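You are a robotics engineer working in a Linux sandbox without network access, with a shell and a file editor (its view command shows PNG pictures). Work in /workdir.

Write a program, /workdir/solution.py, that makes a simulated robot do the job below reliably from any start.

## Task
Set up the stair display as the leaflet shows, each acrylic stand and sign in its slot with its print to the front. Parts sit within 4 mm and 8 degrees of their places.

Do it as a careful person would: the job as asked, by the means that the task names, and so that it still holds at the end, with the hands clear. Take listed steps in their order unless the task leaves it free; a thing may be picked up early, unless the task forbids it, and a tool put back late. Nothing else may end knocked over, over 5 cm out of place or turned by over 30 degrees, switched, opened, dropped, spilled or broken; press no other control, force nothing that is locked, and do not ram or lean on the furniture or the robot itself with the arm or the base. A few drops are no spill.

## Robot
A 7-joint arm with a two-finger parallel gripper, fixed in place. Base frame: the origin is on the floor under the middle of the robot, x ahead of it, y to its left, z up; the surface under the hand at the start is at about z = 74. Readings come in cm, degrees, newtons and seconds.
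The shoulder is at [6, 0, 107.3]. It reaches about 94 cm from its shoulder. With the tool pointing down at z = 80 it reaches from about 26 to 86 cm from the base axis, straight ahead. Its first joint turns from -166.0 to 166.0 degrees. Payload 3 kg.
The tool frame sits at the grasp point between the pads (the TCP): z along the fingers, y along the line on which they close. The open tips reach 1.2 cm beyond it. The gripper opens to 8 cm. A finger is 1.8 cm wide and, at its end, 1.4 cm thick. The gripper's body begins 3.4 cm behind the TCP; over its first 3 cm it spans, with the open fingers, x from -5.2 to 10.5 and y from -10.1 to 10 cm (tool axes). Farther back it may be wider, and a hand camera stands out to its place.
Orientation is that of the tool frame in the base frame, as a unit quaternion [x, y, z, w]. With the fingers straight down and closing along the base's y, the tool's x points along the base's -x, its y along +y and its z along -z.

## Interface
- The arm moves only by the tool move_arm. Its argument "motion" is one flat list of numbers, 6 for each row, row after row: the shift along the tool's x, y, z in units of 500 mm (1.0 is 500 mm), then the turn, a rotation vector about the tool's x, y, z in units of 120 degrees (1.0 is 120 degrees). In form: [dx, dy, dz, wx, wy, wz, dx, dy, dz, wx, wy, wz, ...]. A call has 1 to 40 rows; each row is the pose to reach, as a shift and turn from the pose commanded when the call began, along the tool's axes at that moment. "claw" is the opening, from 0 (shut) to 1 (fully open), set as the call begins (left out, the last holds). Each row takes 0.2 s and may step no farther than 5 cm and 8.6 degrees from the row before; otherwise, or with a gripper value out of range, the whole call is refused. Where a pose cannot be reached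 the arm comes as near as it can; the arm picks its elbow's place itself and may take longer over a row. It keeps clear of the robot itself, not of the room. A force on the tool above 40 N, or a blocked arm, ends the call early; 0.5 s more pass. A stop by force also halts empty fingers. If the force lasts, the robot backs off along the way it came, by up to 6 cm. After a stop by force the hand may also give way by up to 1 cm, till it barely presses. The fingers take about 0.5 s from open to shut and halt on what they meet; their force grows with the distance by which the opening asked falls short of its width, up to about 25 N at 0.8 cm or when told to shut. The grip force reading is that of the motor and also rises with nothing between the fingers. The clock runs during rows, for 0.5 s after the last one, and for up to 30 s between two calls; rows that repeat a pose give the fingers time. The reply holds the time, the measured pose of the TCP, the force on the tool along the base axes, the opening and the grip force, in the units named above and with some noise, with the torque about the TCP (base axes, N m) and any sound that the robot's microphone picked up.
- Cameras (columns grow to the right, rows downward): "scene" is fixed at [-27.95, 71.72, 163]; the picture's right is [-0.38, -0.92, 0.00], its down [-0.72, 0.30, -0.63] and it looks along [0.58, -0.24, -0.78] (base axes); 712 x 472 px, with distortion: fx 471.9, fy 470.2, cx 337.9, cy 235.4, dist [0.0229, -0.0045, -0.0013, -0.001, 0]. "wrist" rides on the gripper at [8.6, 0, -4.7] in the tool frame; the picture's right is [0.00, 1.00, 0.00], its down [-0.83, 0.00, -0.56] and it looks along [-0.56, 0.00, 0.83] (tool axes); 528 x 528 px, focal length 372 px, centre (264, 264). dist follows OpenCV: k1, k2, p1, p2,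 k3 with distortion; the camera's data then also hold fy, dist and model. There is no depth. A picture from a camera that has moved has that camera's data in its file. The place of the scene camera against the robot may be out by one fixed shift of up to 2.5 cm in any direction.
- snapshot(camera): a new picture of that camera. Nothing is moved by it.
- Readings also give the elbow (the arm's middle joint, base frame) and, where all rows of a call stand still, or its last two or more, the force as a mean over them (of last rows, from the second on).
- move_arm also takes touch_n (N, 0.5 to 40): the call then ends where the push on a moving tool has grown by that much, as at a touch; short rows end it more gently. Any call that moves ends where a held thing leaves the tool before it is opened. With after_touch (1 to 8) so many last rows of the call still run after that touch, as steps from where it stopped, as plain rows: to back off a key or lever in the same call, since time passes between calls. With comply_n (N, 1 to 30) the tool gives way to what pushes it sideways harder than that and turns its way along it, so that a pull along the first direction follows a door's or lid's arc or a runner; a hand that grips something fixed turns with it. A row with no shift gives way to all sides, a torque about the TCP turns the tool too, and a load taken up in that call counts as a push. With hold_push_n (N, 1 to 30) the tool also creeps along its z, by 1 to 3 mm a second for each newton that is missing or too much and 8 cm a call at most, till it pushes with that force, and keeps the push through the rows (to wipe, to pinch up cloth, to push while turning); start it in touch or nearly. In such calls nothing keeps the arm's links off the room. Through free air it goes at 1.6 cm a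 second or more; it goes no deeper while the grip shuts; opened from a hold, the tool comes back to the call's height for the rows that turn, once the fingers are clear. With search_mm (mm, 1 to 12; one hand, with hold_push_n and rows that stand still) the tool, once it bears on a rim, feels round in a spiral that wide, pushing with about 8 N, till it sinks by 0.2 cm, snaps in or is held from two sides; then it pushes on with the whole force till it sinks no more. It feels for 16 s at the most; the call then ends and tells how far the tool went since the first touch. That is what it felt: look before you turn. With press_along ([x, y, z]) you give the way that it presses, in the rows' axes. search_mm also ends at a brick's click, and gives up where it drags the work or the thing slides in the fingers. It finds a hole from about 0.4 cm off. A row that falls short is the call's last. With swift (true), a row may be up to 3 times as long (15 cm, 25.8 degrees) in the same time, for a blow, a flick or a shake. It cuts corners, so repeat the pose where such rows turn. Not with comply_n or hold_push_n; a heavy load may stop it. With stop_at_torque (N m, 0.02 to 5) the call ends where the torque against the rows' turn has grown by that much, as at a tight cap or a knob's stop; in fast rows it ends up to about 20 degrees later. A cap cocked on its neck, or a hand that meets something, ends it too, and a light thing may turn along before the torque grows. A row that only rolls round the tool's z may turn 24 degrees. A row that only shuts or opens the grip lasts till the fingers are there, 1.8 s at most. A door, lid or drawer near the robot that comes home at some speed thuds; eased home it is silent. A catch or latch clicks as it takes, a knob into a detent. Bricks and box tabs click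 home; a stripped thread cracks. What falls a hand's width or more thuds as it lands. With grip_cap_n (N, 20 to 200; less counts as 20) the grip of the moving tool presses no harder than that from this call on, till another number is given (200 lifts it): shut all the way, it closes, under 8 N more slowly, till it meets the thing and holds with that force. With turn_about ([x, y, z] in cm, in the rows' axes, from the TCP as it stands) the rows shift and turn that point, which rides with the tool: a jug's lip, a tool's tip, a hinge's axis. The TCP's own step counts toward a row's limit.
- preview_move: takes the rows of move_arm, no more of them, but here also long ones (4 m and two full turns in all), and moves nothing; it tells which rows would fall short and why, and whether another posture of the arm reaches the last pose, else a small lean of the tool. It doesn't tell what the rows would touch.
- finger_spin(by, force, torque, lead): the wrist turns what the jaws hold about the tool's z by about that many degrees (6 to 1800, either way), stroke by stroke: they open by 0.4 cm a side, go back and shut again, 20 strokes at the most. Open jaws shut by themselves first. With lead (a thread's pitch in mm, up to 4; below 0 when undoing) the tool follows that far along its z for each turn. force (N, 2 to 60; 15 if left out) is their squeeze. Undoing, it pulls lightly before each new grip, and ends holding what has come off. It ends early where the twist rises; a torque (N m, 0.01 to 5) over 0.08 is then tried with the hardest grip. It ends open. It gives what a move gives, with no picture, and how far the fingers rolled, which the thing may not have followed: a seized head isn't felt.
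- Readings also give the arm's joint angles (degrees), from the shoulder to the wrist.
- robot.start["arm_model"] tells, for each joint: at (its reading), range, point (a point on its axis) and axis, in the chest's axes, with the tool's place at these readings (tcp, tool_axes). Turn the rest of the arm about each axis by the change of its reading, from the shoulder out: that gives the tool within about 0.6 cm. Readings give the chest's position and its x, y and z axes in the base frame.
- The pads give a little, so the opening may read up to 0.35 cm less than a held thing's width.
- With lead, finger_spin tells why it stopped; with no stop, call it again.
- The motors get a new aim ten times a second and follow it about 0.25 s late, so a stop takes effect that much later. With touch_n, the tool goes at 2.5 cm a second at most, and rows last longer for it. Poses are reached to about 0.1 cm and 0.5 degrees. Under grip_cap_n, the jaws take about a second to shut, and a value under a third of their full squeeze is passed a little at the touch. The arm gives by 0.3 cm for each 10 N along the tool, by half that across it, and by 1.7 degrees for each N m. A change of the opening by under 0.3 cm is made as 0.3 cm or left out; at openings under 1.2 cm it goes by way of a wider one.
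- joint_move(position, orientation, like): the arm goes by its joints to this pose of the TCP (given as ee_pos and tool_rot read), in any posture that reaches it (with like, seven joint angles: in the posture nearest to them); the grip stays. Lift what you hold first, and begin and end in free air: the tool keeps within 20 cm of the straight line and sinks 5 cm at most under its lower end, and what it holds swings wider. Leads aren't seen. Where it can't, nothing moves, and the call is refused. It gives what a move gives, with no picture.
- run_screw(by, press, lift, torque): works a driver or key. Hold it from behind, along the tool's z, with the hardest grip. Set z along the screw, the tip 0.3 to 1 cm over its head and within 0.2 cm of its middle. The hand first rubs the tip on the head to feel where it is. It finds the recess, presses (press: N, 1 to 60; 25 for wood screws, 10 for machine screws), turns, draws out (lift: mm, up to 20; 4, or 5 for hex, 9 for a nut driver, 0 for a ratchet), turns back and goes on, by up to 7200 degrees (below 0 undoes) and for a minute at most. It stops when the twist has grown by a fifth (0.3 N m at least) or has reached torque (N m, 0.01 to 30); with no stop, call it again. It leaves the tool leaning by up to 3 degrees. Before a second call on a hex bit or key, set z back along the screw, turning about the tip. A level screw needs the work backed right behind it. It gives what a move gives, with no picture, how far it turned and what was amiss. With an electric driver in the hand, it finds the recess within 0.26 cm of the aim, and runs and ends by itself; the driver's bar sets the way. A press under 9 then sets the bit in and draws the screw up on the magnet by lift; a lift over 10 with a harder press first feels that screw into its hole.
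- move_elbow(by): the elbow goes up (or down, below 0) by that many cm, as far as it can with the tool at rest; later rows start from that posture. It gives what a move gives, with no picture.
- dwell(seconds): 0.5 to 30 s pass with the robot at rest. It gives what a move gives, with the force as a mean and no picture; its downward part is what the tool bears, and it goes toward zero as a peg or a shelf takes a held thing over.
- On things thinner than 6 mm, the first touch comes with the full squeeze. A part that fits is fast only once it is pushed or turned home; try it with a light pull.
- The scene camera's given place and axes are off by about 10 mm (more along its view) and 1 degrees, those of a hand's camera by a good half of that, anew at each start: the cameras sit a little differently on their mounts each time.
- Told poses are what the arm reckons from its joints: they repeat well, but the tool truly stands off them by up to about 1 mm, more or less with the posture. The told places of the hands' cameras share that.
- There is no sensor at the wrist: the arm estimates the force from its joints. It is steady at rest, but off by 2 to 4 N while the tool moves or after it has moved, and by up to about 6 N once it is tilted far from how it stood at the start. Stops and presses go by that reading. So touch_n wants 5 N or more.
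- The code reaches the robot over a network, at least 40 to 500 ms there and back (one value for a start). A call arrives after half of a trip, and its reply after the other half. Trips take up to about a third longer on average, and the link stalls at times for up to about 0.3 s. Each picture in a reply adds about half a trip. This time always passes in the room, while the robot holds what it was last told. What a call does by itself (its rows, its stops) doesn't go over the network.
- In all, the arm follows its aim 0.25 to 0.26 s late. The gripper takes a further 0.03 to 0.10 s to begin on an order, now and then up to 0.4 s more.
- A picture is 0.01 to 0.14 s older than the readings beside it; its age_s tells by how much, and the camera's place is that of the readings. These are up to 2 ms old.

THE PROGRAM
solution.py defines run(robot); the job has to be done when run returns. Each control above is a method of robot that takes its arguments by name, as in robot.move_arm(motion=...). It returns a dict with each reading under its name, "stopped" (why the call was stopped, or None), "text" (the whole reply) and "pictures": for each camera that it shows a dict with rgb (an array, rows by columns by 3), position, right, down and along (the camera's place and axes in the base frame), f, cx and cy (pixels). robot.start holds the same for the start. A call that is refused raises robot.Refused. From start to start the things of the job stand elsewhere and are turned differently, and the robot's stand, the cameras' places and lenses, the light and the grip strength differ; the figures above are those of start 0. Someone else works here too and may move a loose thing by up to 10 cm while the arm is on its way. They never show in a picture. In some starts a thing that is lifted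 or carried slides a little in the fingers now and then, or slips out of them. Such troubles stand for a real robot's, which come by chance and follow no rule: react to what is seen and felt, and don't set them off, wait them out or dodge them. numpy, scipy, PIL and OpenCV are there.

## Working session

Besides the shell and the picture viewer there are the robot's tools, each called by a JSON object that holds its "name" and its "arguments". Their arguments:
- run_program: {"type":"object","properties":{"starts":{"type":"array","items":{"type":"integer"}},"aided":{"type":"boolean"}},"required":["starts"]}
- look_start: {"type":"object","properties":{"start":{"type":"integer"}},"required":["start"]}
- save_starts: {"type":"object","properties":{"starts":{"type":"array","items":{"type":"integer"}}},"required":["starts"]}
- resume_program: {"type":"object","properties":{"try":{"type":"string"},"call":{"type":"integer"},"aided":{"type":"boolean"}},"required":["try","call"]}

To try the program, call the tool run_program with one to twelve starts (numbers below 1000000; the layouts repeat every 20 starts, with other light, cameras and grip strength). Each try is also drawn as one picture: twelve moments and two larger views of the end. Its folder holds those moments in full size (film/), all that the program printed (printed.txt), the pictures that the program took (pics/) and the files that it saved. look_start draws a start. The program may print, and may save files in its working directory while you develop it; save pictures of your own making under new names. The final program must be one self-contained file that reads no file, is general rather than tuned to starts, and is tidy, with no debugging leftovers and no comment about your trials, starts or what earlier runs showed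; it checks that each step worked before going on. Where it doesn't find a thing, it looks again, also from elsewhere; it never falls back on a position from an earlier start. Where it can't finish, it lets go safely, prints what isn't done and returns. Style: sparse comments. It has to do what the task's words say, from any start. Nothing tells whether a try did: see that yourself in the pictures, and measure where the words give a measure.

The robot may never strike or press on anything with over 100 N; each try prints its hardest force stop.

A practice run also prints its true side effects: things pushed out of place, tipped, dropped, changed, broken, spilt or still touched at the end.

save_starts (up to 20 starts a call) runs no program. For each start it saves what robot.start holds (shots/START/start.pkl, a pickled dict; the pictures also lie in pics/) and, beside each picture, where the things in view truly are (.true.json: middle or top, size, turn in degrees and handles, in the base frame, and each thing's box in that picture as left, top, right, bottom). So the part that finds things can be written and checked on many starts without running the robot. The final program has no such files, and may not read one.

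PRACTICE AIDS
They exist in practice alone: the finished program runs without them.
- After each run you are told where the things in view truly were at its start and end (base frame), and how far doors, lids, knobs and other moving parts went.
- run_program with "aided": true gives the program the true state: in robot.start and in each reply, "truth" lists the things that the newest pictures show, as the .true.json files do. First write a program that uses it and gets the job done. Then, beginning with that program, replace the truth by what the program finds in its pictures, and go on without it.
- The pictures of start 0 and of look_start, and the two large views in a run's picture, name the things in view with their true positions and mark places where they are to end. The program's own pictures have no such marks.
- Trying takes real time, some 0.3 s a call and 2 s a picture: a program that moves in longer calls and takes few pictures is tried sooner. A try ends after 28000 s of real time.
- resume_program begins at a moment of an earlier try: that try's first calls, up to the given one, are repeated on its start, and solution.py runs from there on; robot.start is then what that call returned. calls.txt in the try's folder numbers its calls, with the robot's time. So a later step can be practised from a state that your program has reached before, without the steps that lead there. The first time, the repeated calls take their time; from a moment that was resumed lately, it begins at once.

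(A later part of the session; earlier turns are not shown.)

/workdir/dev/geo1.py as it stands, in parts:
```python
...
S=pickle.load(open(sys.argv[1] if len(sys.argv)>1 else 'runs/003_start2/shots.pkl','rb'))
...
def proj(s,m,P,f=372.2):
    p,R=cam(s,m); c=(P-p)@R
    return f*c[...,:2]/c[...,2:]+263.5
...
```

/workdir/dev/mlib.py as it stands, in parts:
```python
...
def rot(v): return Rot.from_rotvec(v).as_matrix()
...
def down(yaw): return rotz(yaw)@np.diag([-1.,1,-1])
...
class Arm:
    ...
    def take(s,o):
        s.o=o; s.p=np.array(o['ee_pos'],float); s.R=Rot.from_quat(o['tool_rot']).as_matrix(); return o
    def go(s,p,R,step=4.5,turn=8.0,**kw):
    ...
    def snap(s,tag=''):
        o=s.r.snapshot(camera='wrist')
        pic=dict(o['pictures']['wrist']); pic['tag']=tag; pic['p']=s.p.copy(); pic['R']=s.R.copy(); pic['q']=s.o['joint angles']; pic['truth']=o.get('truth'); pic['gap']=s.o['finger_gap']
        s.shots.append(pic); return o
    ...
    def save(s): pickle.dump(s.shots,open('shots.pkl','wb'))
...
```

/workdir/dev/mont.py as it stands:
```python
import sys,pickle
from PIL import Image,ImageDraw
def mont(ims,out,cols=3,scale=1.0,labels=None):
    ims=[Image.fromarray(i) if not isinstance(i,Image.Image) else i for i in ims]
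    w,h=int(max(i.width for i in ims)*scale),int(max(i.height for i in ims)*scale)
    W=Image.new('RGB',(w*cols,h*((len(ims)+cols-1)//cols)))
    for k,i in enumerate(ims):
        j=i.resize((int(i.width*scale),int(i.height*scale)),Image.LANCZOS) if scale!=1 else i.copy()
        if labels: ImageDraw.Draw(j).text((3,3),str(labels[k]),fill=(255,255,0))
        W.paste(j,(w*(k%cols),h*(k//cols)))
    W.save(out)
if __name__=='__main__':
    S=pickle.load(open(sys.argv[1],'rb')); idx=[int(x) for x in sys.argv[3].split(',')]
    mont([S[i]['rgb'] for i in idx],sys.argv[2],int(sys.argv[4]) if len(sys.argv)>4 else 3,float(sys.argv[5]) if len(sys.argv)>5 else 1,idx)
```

View /workdir/v/a.png

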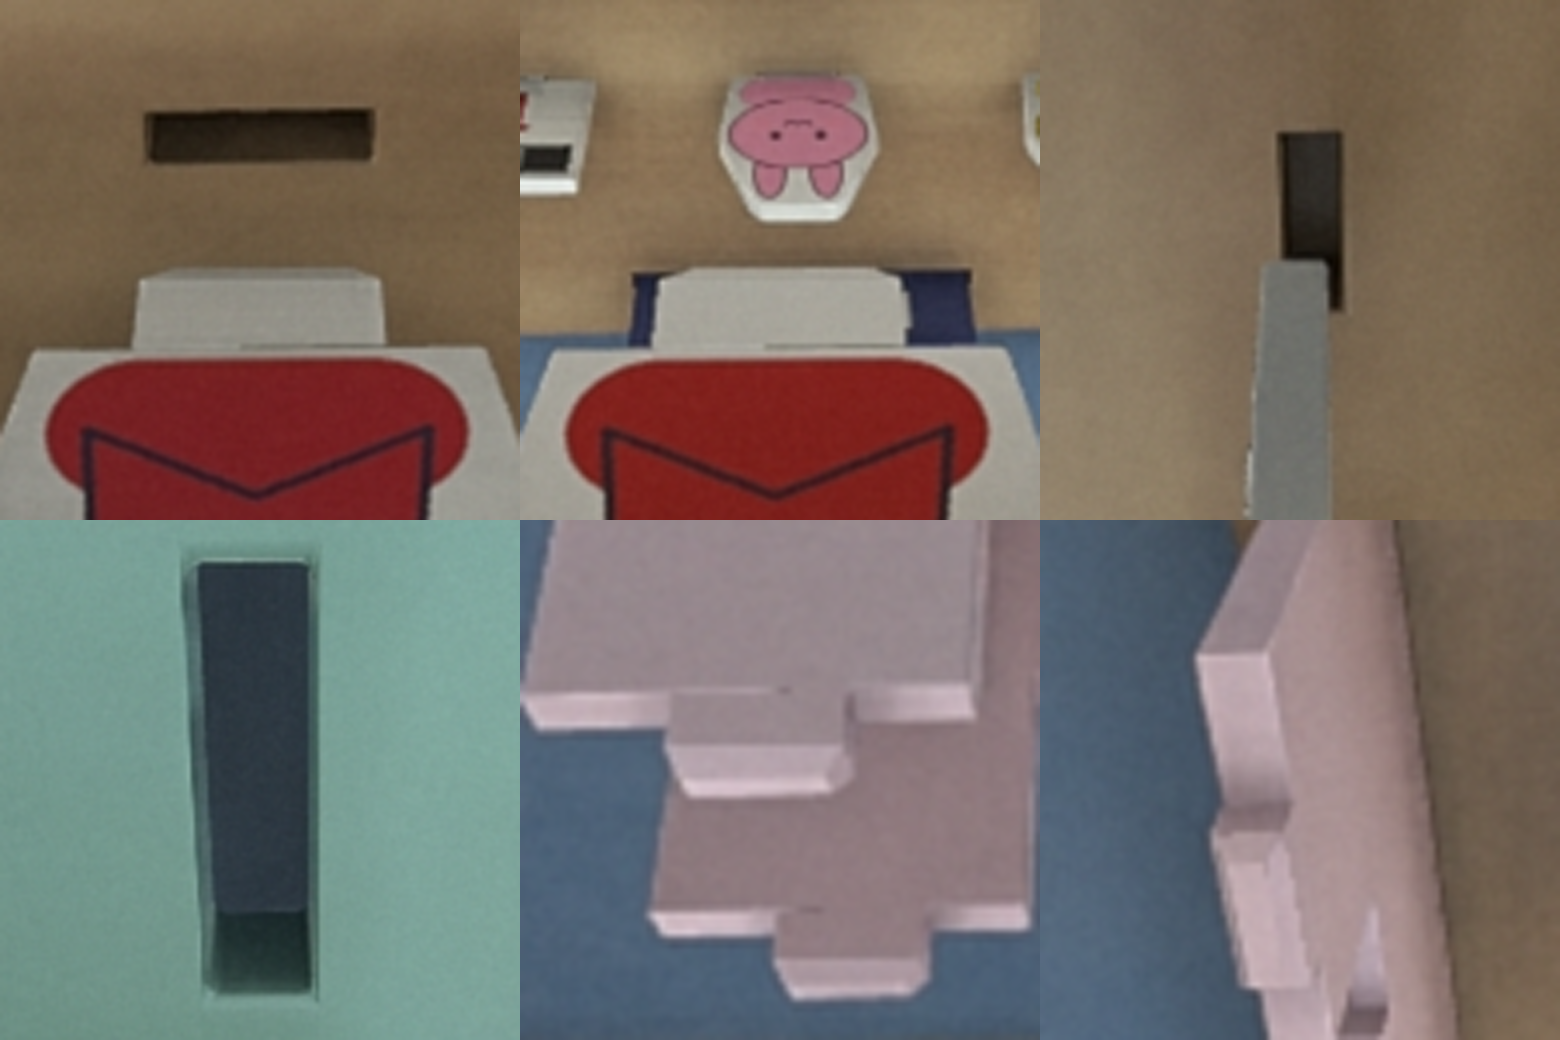

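```bash
cd /workdir; cat > dev/rect2.py <<'E'
import numpy as np,cv2,pickle,sys
sys.path.insert(0,'dev'); sys.argv=sys.argv[:1]
from mont import mont
from geo1 import *
m=np.r_[0.254,0.221,-0.53,np.radians([-0.02,-0.667,0.824])]
def rect(s,o,ex,ey,xr,yr,res,m=m):
    xs=np.arange(xr[0],xr[1],1/res); ys=np.arange(yr[1],yr[0],-1/res)
    P=np.array(o)+xs[None,:,None]*np.array(ex)+ys[:,None,None]*np.array(ey)
    uv=proj(s,m,P).astype(np.float32)
    im=cv2.remap(s['rgb'],uv[...,0],uv[...,1],cv2.INTER_CUBIC)
    for x in range(int(np.ceil(xr[0])),int(xr[1])+1):
        for y in range(int(np.ceil(yr[0])),int(yr[1])+1):
            cv2.circle(im,(int((x-xr[0])*res),int((yr[1]-y)*res)),1 if x and y else 2,(255,255,0) if x%5 and y%5 else (255,0,0),-1)
    return im
def d(a): a=np.radians(a); return np.array([np.cos(a),np.sin(a),0])
if __name__=='__main__':
    ims=[rect(S[i],[68.0,53.92,75],d(-89),[0,0,1],(-9,9),(0,12),43) for i in (18,19)]
    ims+=[rect(S[19],[71.4,53.9,76.2],d(-89),d(1),(-12,12),(-8,8),32)]
    ims+=[rect(S[13],[62.9,-16.05,76.0],d(4.3),d(94.3),(-18,18),(-12,12),21.5)]
    mont(ims,'v/a.png',2)
E
python3 dev/rect2.py
cat > dev/ex3.py <<'E'
def run(robot):
    a=Arm(robot)
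    a.go([55,10,95],down(0.3))
    def pose():
        o=robot.snapshot(camera='wrist')['pictures']['wrist']
        return np.array([o['right'],o['down'],o['along']]).T
    def st(row,n=1,**kw):
        o=a.take(robot.move_arm(motion=list(np.r_[np.array(row[:3])/50,np.array(row[3:])/120])*n,**kw))
        print(row,(R0.T@(a.p-p0)).round(2),Rot.from_matrix(R0.T@a.R).as_rotvec(degrees=True).round(2),o['joint angles'],o['contact_force'],o['clock'])
    p0,R0=a.p.copy(),a.R.copy()
    for i in range(3): st([0,0,0,0,0,0],3)
    for i in range(10): st([.03,0,0,0,0,0])
    for i in range(10): st([-.03,0,0,0,0,0])
    for i in range(10): st([0,0,0,0,0,.15])
    for i in range(10): st([0,0,0,0,0,-.15])
    for i in range(8): st([0,0,.4,0,0,0])
    for i in range(8): st([0,0,-.4,0,0,0])
    for i in range(3):
        st([3,2,1,0,0,0]); st([0,0,0,0,0,0],3); st([-3,-2,-1,0,0,0]); st([0,0,0,0,0,0],3)
    t=time.time(); o=robot.preview_move(motion=[-1.2,0,0,0,0,0]); print(o, time.time()-t)
    o=robot.preview_move(motion=[-.2,0,0,0,0,0]); print(o)
    o=robot.preview_move(motion=[0,0,0,0,0,.7,0,0,0,0,0,1.4]); print(o)
E
cat dev/mlib.py dev/ex3.py > solution.py
```

```text
(no output)
```

View /workdir/v/a.png

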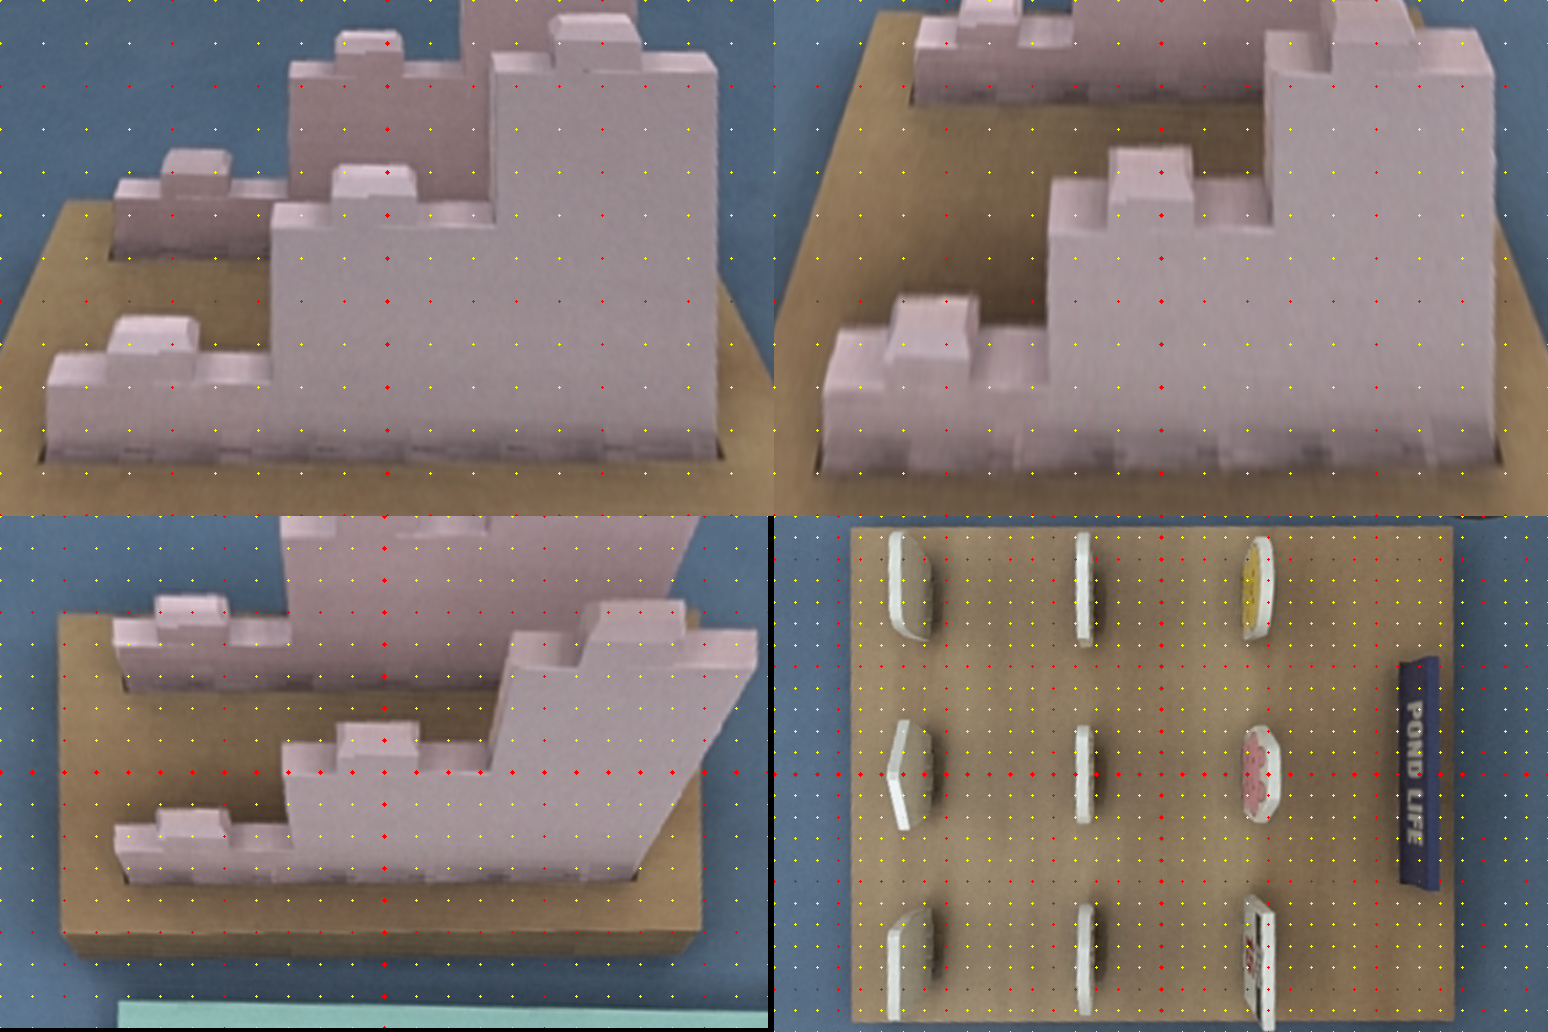

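{"name": "run_program", "arguments": {"starts": [2]}}

```text
start 2: the program ran to its end; ended at 66 s after 75 calls; force stops 0; side effects: none; picture: runs/005_start2/film.png
truly, at the start (base frame, cm): display base middle [61.3, 16.9, 75.1], turned -39.0 degrees; stepped side panel middle [68.4, 53.9, 80.6], turned -89.0 degrees; stepped side panel middle [74.4, 54.0, 80.6], turned -89.0 degrees; slotted shelf middle [42.4, 50.7, 74.5], turned -86.0 degrees; slotted shelf middle [50.0, 56.1, 74.5], turned -86.0 degrees; slotted shelf middle [62.4, 49.5, 74.5], turned -90.0 degrees; frog acrylic stand middle [59.4, -16.3, 77.9], turned -86.0 degrees; price sign middle [67.5, -23.7, 77.7], turned -86.0 degrees; bird acrylic stand middle [66.2, -7.8, 77.7], turned -86.0 degrees; cat acrylic stand middle [52.5, -24.9, 78.0], turned -86.0 degrees; rabbit acrylic stand middle [66.9, -15.7, 78.3], turned -86.0 degrees; bear acrylic stand middle [51.3, -8.9, 77.9], turned -86.0 degrees; cloud acrylic stand middle [60.0, -24.3, 77.7], turned -86.0 degrees; star acrylic stand middle [51.9, -16.9, 78.0], turned -86.0 degrees; fish acrylic stand middle [58.8, -8.4, 77.7], turned -86.0 degrees; name plate middle [74.1, -15.2, 77.0], turned -86.0 degrees
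truly, at the end (base frame, cm): display base middle [61.3, 16.9, 75.1], turned -39.0 degrees; stepped side panel middle [68.4, 53.9, 80.6], turned -89.0 degrees; stepped side panel middle [74.4, 54.0, 80.6], turned -89.0 degrees; slotted shelf middle [42.4, 50.7, 74.5], turned -86.0 degrees; slotted shelf middle [50.0, 56.1, 74.5], turned -86.0 degrees; slotted shelf middle [62.4, 49.5, 74.5], turned -90.0 degrees; frog acrylic stand middle [59.4, -16.3, 77.9], turned -86.0 degrees; price sign middle [67.5, -23.7, 77.7], turned -86.0 degrees; bird acrylic stand middle [66.2, -7.8, 77.7], turned -86.0 degrees; cat acrylic stand middle [52.5, -24.9, 78.0], turned -86.0 degrees; rabbit acrylic stand middle [66.9, -15.7, 78.3], turned -86.0 degrees; bear acrylic stand middle [51.3, -8.9, 77.9], turned -86.0 degrees; cloud acrylic stand middle [60.0, -24.3, 77.7], turned -86.0 degrees; star acrylic stand middle [51.9, -16.9, 78.0], turned -86.0 degrees; fish acrylic stand middle [58.8, -8.4, 77.7], turned -86.0 degrees; name plate middle [74.1, -15.2, 77.0], turned -86.0 degrees
13  0.11] [38.4, 3.6, -26.8, 136.3, 2.4, 40.5, -7.2] [-0.3, 0.0, -1.2] 50.9
[0, 0, -0.4, 0, 0, 0] [ 0.07 -0.07  0.79] [-0.1  -0.13  0.  ] [38.4, 3.1, -26.8, 136.1, 2.0, 41.1, -7.0] [-0.4, 0.1, 0.3] 51.8
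[0, 0, -0.4, 0, 0, 0] [ 0.07 -0.07  0.46] [-0.11 -0.02 -0.  ] [38.3, 2.7, -26.8, 136.0, 1.7, 41.7, -6.7] [-0.2, -0.5, 0.3] 52.6
[0, 0, -0.4, 0, 0, 0] [ 0.08 -0.06 -0.02] [-0.1  -0.13  0.11] [38.3, 2.1, -26.8, 135.9, 1.3, 42.3, -6.4] [-0.9, -0.5, -0.4] 53.4
[3, 2, 1, 0, 0, 0] [3.07 2.01 1.02] [ 0.03 -0.23  0.11] [39.1, -2.0, -25.5, 142.4, -1.6, 39.3, -2.2] [0.4, -1.0, -1.0] 54.2
[0, 0, 0, 0, 0, 0] [3.06 1.99 1.  ] [-0.1  -0.13  0.11] [39.1, -1.9, -25.5, 142.3, -1.4, 39.5, -2.4] [0.7, -0.5, -1.2] 55.6
[-3, -2, -1, 0, 0, 0] [ 0.01 -0.07 -0.02] [-0.23 -0.03  0.11] [37.8, 2.3, -26.3, 135.6, 1.5, 42.5, -6.6] [-1.5, 0.4, -0.5] 56.4
[0, 0, 0, 0, 0, 0] [ 0.04 -0.04  0.02] [-0.1  -0.13  0.  ] [37.8, 2.2, -26.2, 135.8, 1.3, 42.3, -6.5] [-1.6, -0.5, -0.8] 57.6
[3, 2, 1, 0, 0, 0] [3.12 1.97 0.99] [ 0.03 -0.23  0.  ] [38.5, -2.0, -24.9, 142.4, -1.6, 39.3, -2.2] [0.6, -1.0, -0.7] 58.5
[0, 0, 0, 0, 0, 0] [3.07 1.96 1.03] [-0.1  -0.13  0.  ] [38.5, -1.8, -25.0, 142.3, -1.3, 39.5, -2.4] [0.3, -1.2, -0.4] 59.7
[-3, -2, -1, 0, 0, 0] [ 0.02 -0.09  0.01] [-0.24  0.08  0.11] [37.2, 2.3, -25.7, 135.6, 1.4, 42.5, -6.6] [-1.0, 0.2, -0.3] 60.6
[0, 0, 0, 0, 0, 0] [ 0.04 -0.04  0.01] [-0.1  -0.13  0.11] [37.3, 2.2, -25.7, 135.8, 1.3, 42.3, -6.4] [-1.2, 0.1, -0.3] 61.8
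[3, 2, 1, 0, 0, 0] [3.08 1.95 1.01] [ 0.03 -0.23  0.  ] [38.0, -1.9, -24.5, 142.4, -1.5, 39.3, -2.3] [1.4, -0.3, 0.1] 62.6
[0, 0, 0, 0, 0, 0] [3.07 1.93 1.01] [-0.1  -0.13  0.11] [38.0, -1.9, -24.5, 142.3, -1.3, 39.5, -2.5] [1.5, -0.7, -0.3] 63.9
[-3, -2, -1, 0, 0, 0] [ 0.03 -0.01 -0.01] [-0.24  0.08 -0.  ] [36.7, 2.3, -25.1, 135.6, 1.4, 42.5, -6.5] [-0.7, -0.7, -1.2] 64.7
[0, 0, 0, 0, 0, 0] [0.06 0.01 0.01] [-0.1  -0.13  0.  ] [36.8, 2.2, -25.1, 135.8, 1.3, 42.3, -6.3] [-0.6, -0.2, -0.8] 66.0
{'stopped': None, 'text': 'would fall short: row 1 (row 1: the arm is stretched; short by 29.7 cm and 0.0 degrees; no clear posture reaches the last pose from here)', 'would fall short': 'row 1 (row 1: the arm is stretched; short by 29.7 cm and 0.0 degrees; no clear posture reaches the last pose from here)', 'pictures': {}} 0.28575873374938965
{'stopped': None, 'text': 'every row is in reach', 'every row is in reach': '', 'pictures': {}}
{'stopped': None, 'text': 'every row is in reach', 'every row is in reach': '', 'pictures': {}}
```

```bash
cd /workdir; head -62 runs/005_start2/printed.txt | cut -c1-130 | sed 's/, 0, 0\]/]/'
```

```text
go [55. 10. 95.] -> [55.05 10.06 95.02] rot err [0.21 0.15 0.05] None [] q [39.1, 2.3, -27.5, 135.6, 1.3, 42.4, -6.3] t 2.8 1.58
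[0, 0, 0, 0] [ 0.04 -0.04  0.02] [-0.1  -0.13  0.11] [39.1, 2.2, -27.5, 135.8, 1.4, 42.3, -6.5] [0.8, -1.2, 0.8] 4.0
[0, 0, 0, 0] [ 0.04 -0.04  0.02] [-0.1  -0.13  0.11] [39.1, 2.2, -27.5, 135.8, 1.4, 42.3, -6.5] [0.8, -1.1, 0.8] 5.3
[0, 0, 0, 0] [ 0.04 -0.04  0.02] [-0.1  -0.13  0.11] [39.1, 2.2, -27.5, 135.8, 1.4, 42.3, -6.5] [0.9, -1.2, 0.9] 6.5
[0.03, 0, 0, 0] [ 0.04 -0.04  0.02] [-0.1  -0.13  0.11] [39.1, 2.2, -27.5, 135.8, 1.4, 42.3, -6.5] [0.8, -1.3, 0.9] 7.3
[0.03, 0, 0, 0] [ 0.15 -0.06  0.04] [-0.1  -0.13  0.11] [39.1, 2.1, -27.5, 136.0, 1.3, 42.2, -6.5] [0.0, -0.7, 1.0] 8.2
[0.03, 0, 0, 0] [ 0.14 -0.05  0.03] [-0.1  -0.13  0.11] [39.1, 2.1, -27.5, 136.0, 1.3, 42.2, -6.5] [0.3, -0.7, 0.9] 9.0
[0.03, 0, 0, 0] [ 0.14 -0.05  0.03] [-0.1  -0.13  0.11] [39.1, 2.1, -27.5, 136.0, 1.3, 42.2, -6.5] [0.2, -0.7, 0.9] 9.8
[0.03, 0, 0, 0] [ 0.14 -0.05  0.03] [-0.1  -0.13  0.11] [39.1, 2.1, -27.5, 136.0, 1.3, 42.2, -6.5] [0.1, -0.6, 0.7] 10.7
[0.03, 0, 0, 0] [ 0.22 -0.11  0.01] [-0.1  -0.13  0.11] [39.0, 1.9, -27.6, 136.2, 1.2, 42.2, -6.4] [1.0, -0.3, 0.6] 11.5
[0.03, 0, 0, 0] [ 0.22 -0.1   0.01] [-0.1  -0.13  0.11] [39.0, 1.9, -27.6, 136.2, 1.2, 42.2, -6.4] [1.1, -0.4, 0.5] 12.4
[0.03, 0, 0, 0] [ 0.25 -0.01  0.05] [-0.1  -0.13  0.11] [39.1, 1.8, -27.5, 136.2, 1.2, 42.2, -6.3] [1.0, 0.0, 0.4] 13.2
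[0.03, 0, 0, 0] [ 0.25 -0.01  0.05] [-0.1  -0.13  0.11] [39.1, 1.8, -27.5, 136.2, 1.2, 42.2, -6.3] [0.8, 0.0, 0.4] 14.0
[0.03, 0, 0, 0] [ 0.37 -0.04  0.02] [-0.1  -0.13  0.11] [39.1, 1.7, -27.5, 136.4, 1.1, 42.1, -6.3] [2.2, -0.3, 1.1] 14.9
[-0.03, 0, 0, 0] [ 0.37 -0.03  0.03] [-0.1  -0.13  0.11] [39.1, 1.7, -27.5, 136.4, 1.1, 42.1, -6.3] [2.2, -0.4, 1.1] 15.7
[-0.03, 0, 0, 0] [ 0.26 -0.    0.03] [-0.11 -0.02  0.11] [39.1, 1.9, -27.5, 136.2, 1.2, 42.2, -6.3] [0.7, -1.9, 0.3] 16.6
[-0.03, 0, 0, 0] [ 0.25 -0.01  0.02] [-0.1  -0.13  0.11] [39.1, 1.8, -27.5, 136.3, 1.2, 42.2, -6.3] [0.6, -2.1, 0.3] 17.4
[-0.03, 0, 0, 0] [ 0.25 -0.01  0.02] [-0.1  -0.13  0.11] [39.1, 1.8, -27.5, 136.3, 1.2, 42.2, -6.3] [0.6, -2.0, 0.2] 18.2
[-0.03, 0, 0, 0] [ 0.2  -0.04  0.02] [-0.11 -0.02  0.11] [39.0, 2.0, -27.5, 136.1, 1.3, 42.2, -6.4] [0.7, -1.7, 0.0] 19.1
[-0.03, 0, 0, 0] [ 0.2  -0.03  0.01] [-0.1  -0.13  0.11] [39.0, 2.0, -27.5, 136.1, 1.2, 42.2, -6.4] [0.9, -1.7, 0.1] 19.9
[-0.03, 0, 0, 0] [ 0.2  -0.03  0.02] [-0.1  -0.13  0.11] [39.0, 2.0, -27.5, 136.1, 1.2, 42.2, -6.4] [0.9, -1.6, -0.2] 20.8
[-0.03, 0, 0, 0] [ 0.1  -0.01  0.03] [-0.1  -0.13  0.11] [39.1, 2.1, -27.4, 135.9, 1.3, 42.3, -6.4] [1.5, -2.1, 0.5] 21.6
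[-0.03, 0, 0, 0] [ 0.11 -0.01  0.03] [-0.1  -0.13  0.11] [39.1, 2.1, -27.4, 135.9, 1.3, 42.2, -6.4] [1.3, -1.9, 0.4] 22.4
[-0.03, 0, 0, 0] [ 0.05 -0.07  0.03] [-0.1  -0.13  0.11] [39.0, 2.2, -27.5, 135.8, 1.4, 42.3, -6.6] [1.4, -1.7, 0.4] 23.2
[0, 0, 0, 0, 0, 0.15] [ 0.06 -0.06  0.03] [-0.1  -0.13  0.11] [39.0, 2.2, -27.5, 135.8, 1.4, 42.3, -6.5] [1.5, -1.9, 0.4] 24.1
[0, 0, 0, 0, 0, 0.15] [ 0.05 -0.06  0.03] [-0.1  -0.13  0.11] [39.0, 2.2, -27.5, 135.8, 1.4, 42.3, -6.5] [1.4, -1.8, 0.3] 24.9
[0, 0, 0, 0, 0, 0.15] [ 0.06 -0.06  0.03] [-0.1  -0.13  0.7 ] [39.0, 2.2, -27.5, 135.8, 1.4, 42.3, -6.1] [1.1, -1.9, -0.1] 25.8
[0, 0, 0, 0, 0, 0.15] [ 0.06 -0.06  0.03] [-0.1  -0.13  0.7 ] [39.0, 2.2, -27.5, 135.8, 1.4, 42.3, -6.1] [1.3, -1.9, -0.1] 26.6
[0, 0, 0, 0, 0, 0.15] [ 0.06 -0.05  0.03] [-0.1  -0.13  0.7 ] [39.0, 2.2, -27.5, 135.8, 1.4, 42.3, -6.1] [1.0, -1.8, -0.1] 27.4
[0, 0, 0, 0, 0, 0.15] [ 0.06 -0.06  0.03] [-0.1  -0.13  0.7 ] [39.0, 2.2, -27.5, 135.8, 1.4, 42.3, -6.1] [1.1, -1.9, -0.1] 28.3
[0, 0, 0, 0, 0, 0.15] [ 0.06 -0.06  0.03] [-0.1  -0.13  1.15] [39.0, 2.2, -27.5, 135.8, 1.4, 42.3, -5.5] [1.0, -1.7, 0.2] 29.1
[0, 0, 0, 0, 0, 0.15] [ 0.06 -0.05  0.03] [-0.1  -0.13  1.15] [39.0, 2.2, -27.5, 135.8, 1.4, 42.3, -5.6] [0.9, -1.6, 0.1] 29.9
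[0, 0, 0, 0, 0, 0.15] [ 0.06 -0.06  0.03] [-0.1  -0.13  1.15] [39.0, 2.2, -27.5, 135.8, 1.4, 42.3, -5.6] [1.0, -1.6, 0.1] 30.8
[0, 0, 0, 0, 0, 0.15] [ 0.06 -0.06  0.03] [-0.1  -0.13  1.62] [39.0, 2.2, -27.5, 135.8, 1.4, 42.3, -5.0] [2.1, -0.9, 0.1] 31.6
[0, 0, 0, 0, 0, -0.15] [ 0.06 -0.06  0.03] [-0.1  -0.13  1.62] [39.0, 2.2, -27.5, 135.8, 1.4, 42.3, -5.1] [2.0, -0.9, 0.2] 32.5
[0, 0, 0, 0, 0, -0.15] [ 0.06 -0.06  0.03] [-0.1  -0.13  1.04] [39.0, 2.2, -27.5, 135.8, 1.4, 42.3, -5.6] [2.0, -1.3, -0.2] 33.3
[0, 0, 0, 0, 0, -0.15] [ 0.06 -0.06  0.03] [-0.1  -0.13  1.15] [39.0, 2.2, -27.5, 135.8, 1.4, 42.3, -5.6] [2.2, -1.3, -0.3] 34.1
[0, 0, 0, 0, 0, -0.15] [ 0.06 -0.06  0.03] [-0.1  -0.13  1.15] [39.0, 2.2, -27.5, 135.8, 1.4, 42.3, -5.6] [1.9, -1.4, -0.2] 35.0
[0, 0, 0, 0, 0, -0.15] [ 0.06 -0.06  0.03] [-0.11 -0.02  0.58] [38.9, 2.2, -27.4, 135.8, 1.4, 42.3, -6.1] [2.4, -0.5, -0.5] 35.8
[0, 0, 0, 0, 0, -0.15] [ 0.06 -0.06  0.03] [-0.11 -0.02  0.7 ] [38.9, 2.2, -27.4, 135.8, 1.4, 42.3, -6.1] [2.5, -0.6, -0.6] 36.6
[0, 0, 0, 0, 0, -0.15] [ 0.06 -0.06  0.03] [-0.11 -0.02  0.7 ] [38.9, 2.2, -27.4, 135.8, 1.4, 42.3, -6.1] [2.5, -0.7, -0.5] 37.5
[0, 0, 0, 0, 0, -0.15] [ 0.06 -0.06  0.03] [-0.1  -0.13  0.7 ] [38.9, 2.2, -27.4, 135.8, 1.4, 42.3, -6.1] [2.6, -0.6, -0.4] 38.3
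[0, 0, 0, 0, 0, -0.15] [ 0.06 -0.06  0.03] [-0.11 -0.02  0.11] [38.9, 2.2, -27.4, 135.8, 1.4, 42.3, -6.5] [2.6, -0.4, 0.7] 39.2
[0, 0, 0, 0, 0, -0.15] [ 0.06 -0.06  0.03] [-0.11 -0.02  0.11] [38.9, 2.2, -27.4, 135.8, 1.4, 42.3, -6.5] [2.5, -0.4, 0.6] 40.0
[0, 0, 0.4, 0] [ 0.05 -0.1   0.43] [-0.11 -0.02  0.11] [38.8, 2.7, -27.3, 136.0, 1.7, 41.7, -6.8] [1.5, -1.5, -0.5] 40.8
[0, 0, 0.4, 0] [ 0.06 -0.09  0.8 ] [-0.11 -0.02  0.11] [38.8, 3.2, -27.3, 136.1, 2.1, 41.2, -7.0] [2.1, 0.0, -1.9] 41.7
[0, 0, 0.4, 0] [ 0.05 -0.05  1.24] [-0.11 -0.02  0.11] [38.7, 3.7, -27.2, 136.3, 2.5, 40.5, -7.3] [1.2, -0.8, -0.4] 42.5
[0, 0, 0.4, 0] [ 0.06 -0.06  1.59] [-0.11 -0.02 -0.  ] [38.7, 4.2, -27.1, 136.4, 2.8, 40.0, -7.6] [1.0, 0.9, 0.1] 43.4
[0, 0, 0.4, 0] [ 0.03 -0.08  2.02] [-0.1  -0.13  0.  ] [38.6, 4.8, -27.0, 136.5, 3.3, 39.4, -7.9] [0.8, 0.3, -1.6] 44.2
[0, 0, 0.4, 0] [ 0.02 -0.09  2.44] [-0.11 -0.02  0.11] [38.5, 5.3, -26.9, 136.6, 3.7, 38.9, -8.2] [2.3, 0.3, -0.9] 45.1
[0, 0, 0.4, 0] [ 0.03 -0.07  2.76] [-0.11 -0.02  0.11] [38.4, 5.7, -26.8, 136.7, 4.1, 38.3, -8.4] [1.4, -1.5, 0.5] 45.9
[0, 0, 0.4, 0] [ 0.02 -0.07  3.22] [-0.1  -0.13  0.11] [38.3, 6.4, -26.6, 136.7, 4.6, 37.7, -8.8] [0.5, 0.6, -0.2] 46.7
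[0, 0, -0.4, 0] [ 0.03 -0.05  2.81] [-0.11 -0.02 -0.  ] [38.4, 5.8, -26.7, 136.7, 4.1, 38.3, -8.5] [-0.6, 0.2, -0.5] 47.6
[0, 0, -0.4, 0] [ 0.03 -0.07  2.37] [-0.1  -0.13  0.  ] [38.4, 5.2, -26.7, 136.6, 3.6, 38.9, -8.1] [-0.8, 0.4, -1.2] 48.4
[0, 0, -0.4, 0] [ 0.03 -0.04  1.97] [-0.1  -0.13  0.11] [38.4, 4.7, -26.7, 136.5, 3.2, 39.4, -7.8] [0.8, 1.3, -0.5] 49.2
[0, 0, -0.4, 0] [ 0.05 -0.05  1.63] [-0.11 -0.02  0.11] [38.4, 4.2, -26.8, 136.4, 2.9, 39.9, -7.6] [0.2, 1.7, -1.0] 50.1
[0, 0, -0.4, 0] [ 0.06 -0.06  1.2 ] [-0.1  -0.13  0.11] [38.4, 3.6, -26.8, 136.3, 2.4, 40.5, -7.2] [-0.3, 0.0, -1.2] 50.9
[0, 0, -0.4, 0] [ 0.07 -0.07  0.79] [-0.1  -0.13  0.  ] [38.4, 3.1, -26.8, 136.1, 2.0, 41.1, -7.0] [-0.4, 0.1, 0.3] 51.8
[0, 0, -0.4, 0] [ 0.07 -0.07  0.46] [-0.11 -0.02 -0.  ] [38.3, 2.7, -26.8, 136.0, 1.7, 41.7, -6.7] [-0.2, -0.5, 0.3] 52.6
[0, 0, -0.4, 0] [ 0.08 -0.06 -0.02] [-0.1  -0.13  0.11] [38.3, 2.1, -26.8, 135.9, 1.3, 42.3, -6.4] [-0.9, -0.5, -0.4] 53.4
[3, 2, 1, 0] [3.07 2.01 1.02] [ 0.03 -0.23  0.11] [39.1, -2.0, -25.5, 142.4, -1.6, 39.3, -2.2] [0.4, -1.0, -1.0] 54.2
[0, 0, 0, 0] [3.06 1.99 1.  ] [-0.1  -0.13  0.11] [39.1, -1.9, -25.5, 142.3, -1.4, 39.5, -2.4] [0.7, -0.5, -1.2] 55.6
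```

```bash
cd /workdir; cat > dev/ex4.py <<'E'
class A2(Arm):
    def __init__(s,robot):
        s.r=robot; s.take(robot.start); s.shots=[]; s.cp=s.p.copy(); s.cR=s.R.copy()
    def go(s,p,R,step=4.5,turn=8.0,**kw):
        p=np.array(p,float)
        d=s.cR.T@(p-s.cp); w=Rot.from_matrix(s.cR.T@R).as_rotvec(degrees=True)
        n=int(max(1,np.ceil(np.linalg.norm(d)/step),np.ceil(np.linalg.norm(w)/turn)))
        rows=[list(d*k/n/50)+list(w*k/n/120) for k in range(1,n+1)]
        o=s.take(s.r.move_arm(motion=[float(x) for r in rows for x in r],**kw))
        e=Rot.from_matrix(R.T@s.R).as_rotvec()
        if o['stopped'] or np.linalg.norm(s.p-p)>.3: s.cp=s.p.copy()
        else: s.cp=p+.4*(s.p-p)
        s.cR=R@rot(e*(1 if np.linalg.norm(e)>.02 else .3))
        extra=[l for l in o['text'].split('\n') if l.split(':')[0] not in KNOWN]
        if extra and 'touch_n' not in kw: print('   !!',o['clock'],extra,s.p,o['finger_gap'])
        return o
KNOWN={'clock','ee_pos','tool_rot','contact_force','wrist_torque','finger_gap','grip_force','joint angles','elbow',"joints allow a turn about the tool's z of",'chest position','chest axes'}
def run(robot):
    a=A2(robot)
    T=list(robot.start['truth']); T0=list(T)
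    def look(tag):
        o=a.snap(tag)
        for t in o['truth']:
            c=[i for i,u in enumerate(T) if u['name']==t['name']]
            if not c: T.append(t); continue
            i=min(c,key=lambda i:np.linalg.norm(np.array(T[i]['centre'])-t['centre'])+0)
            if 'shelf' not in t['name'] and 'panel' not in t['name'] and t['name']!=cur[0] and np.linalg.norm(np.array(T[i]['centre'])-t['centre'])>.4: print('   MOVED',a.o['clock'],T[i],t)
            T[i]=t
        return o['truth']
    cur=['']
    base=[t for t in T if 'base' in t['name']][0]; b=np.array(base['centre'])
    a.go(np.r_[a.p[:2],105],a.R)
    az=np.arctan2(b[1],b[0]-6)
    a.go([6+45*np.cos(az),45*np.sin(az),115],down(az)); look('first')
    for name,kind in [('star','e'),('cat','f'),('bear','e'),('shelf',0),('cloud','f'),('fish','f'),('shelf',1),('frog','f'),('bird','f'),('price','f')]:
        def get():
            c=[t for t in T if name in t['name']]
            c.sort(key=lambda t:np.hypot(t['centre'][0]-6,t['centre'][1]))
            return c[kind if name=='shelf' else 0]
        t=get(); cur[0]=t['name']
        def grasp(t):
            p=np.array(t['centre']); yaw=np.radians(t['yaw']); az=np.arctan2(p[1],p[0]-6)
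            if kind=='e': p[2]=79.0; yaw+=np.pi/2
            elif kind=='f': p[2]=t['foot_top_z'][1]-.5; yaw+=np.pi
            else:
                p[2]=75.4; yaw=az+((yaw-az+.8)%np.pi)-.8
            return p,down(yaw)
        p,R=grasp(t)
        a.go(np.r_[p[:2],95],R,claw={'e':6/8,'f':2.5/8}.get(kind,6.5/8)); look('over'); t=get(); p,R=grasp(t)
        if t['tilt']>5: print(name,'lying'); continue
        a.go(p+[0,0,4],R); a.go(p,R); a.go(p,R,claw=0); a.go(p,R)
        out=[]
        def rel(tag):
            c=[u for u in look(tag) if u['name']==t['name']]
            if not c: out.append(f'{tag}: unseen gap {a.o["finger_gap"]}'); return
            u=min(c,key=lambda u:np.linalg.norm(u['centre']-a.p))
            out.append(f'{tag}:{(a.R.T@(u["centre"]-a.p)).round(1)} y{(u["yaw"]-np.degrees(np.arctan2(-a.R[1,0],-a.R[0,0]))+45)%90-45:.0f} t{u["tilt"]} g{a.o["finger_gap"]}')
        a.go(p+[0,0,3],R,step=1); a.go(np.r_[p[:2],94],R); rel('up')
        a.go(np.r_[b[:2],94],R); rel('far')
        a.go(np.r_[p[:2],94],R); a.go(p+[0,0,2],R); rel('back')
        o=a.go(p-[0,0,.2],R,step=.4,touch_n=8); dz=a.p[2]-p[2]
        a.go(a.cp,R,claw={'e':6/8,'f':2.5/8}.get(kind,6.5/8)); a.go(np.r_[p[:2],95],R)
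        print(name,kind,' | '.join(out),'dz %.2f'%dz,a.o['clock'])
    a.save()
E
cat dev/mlib.py dev/ex4.py > solution.py
```

```text
(no output)
```

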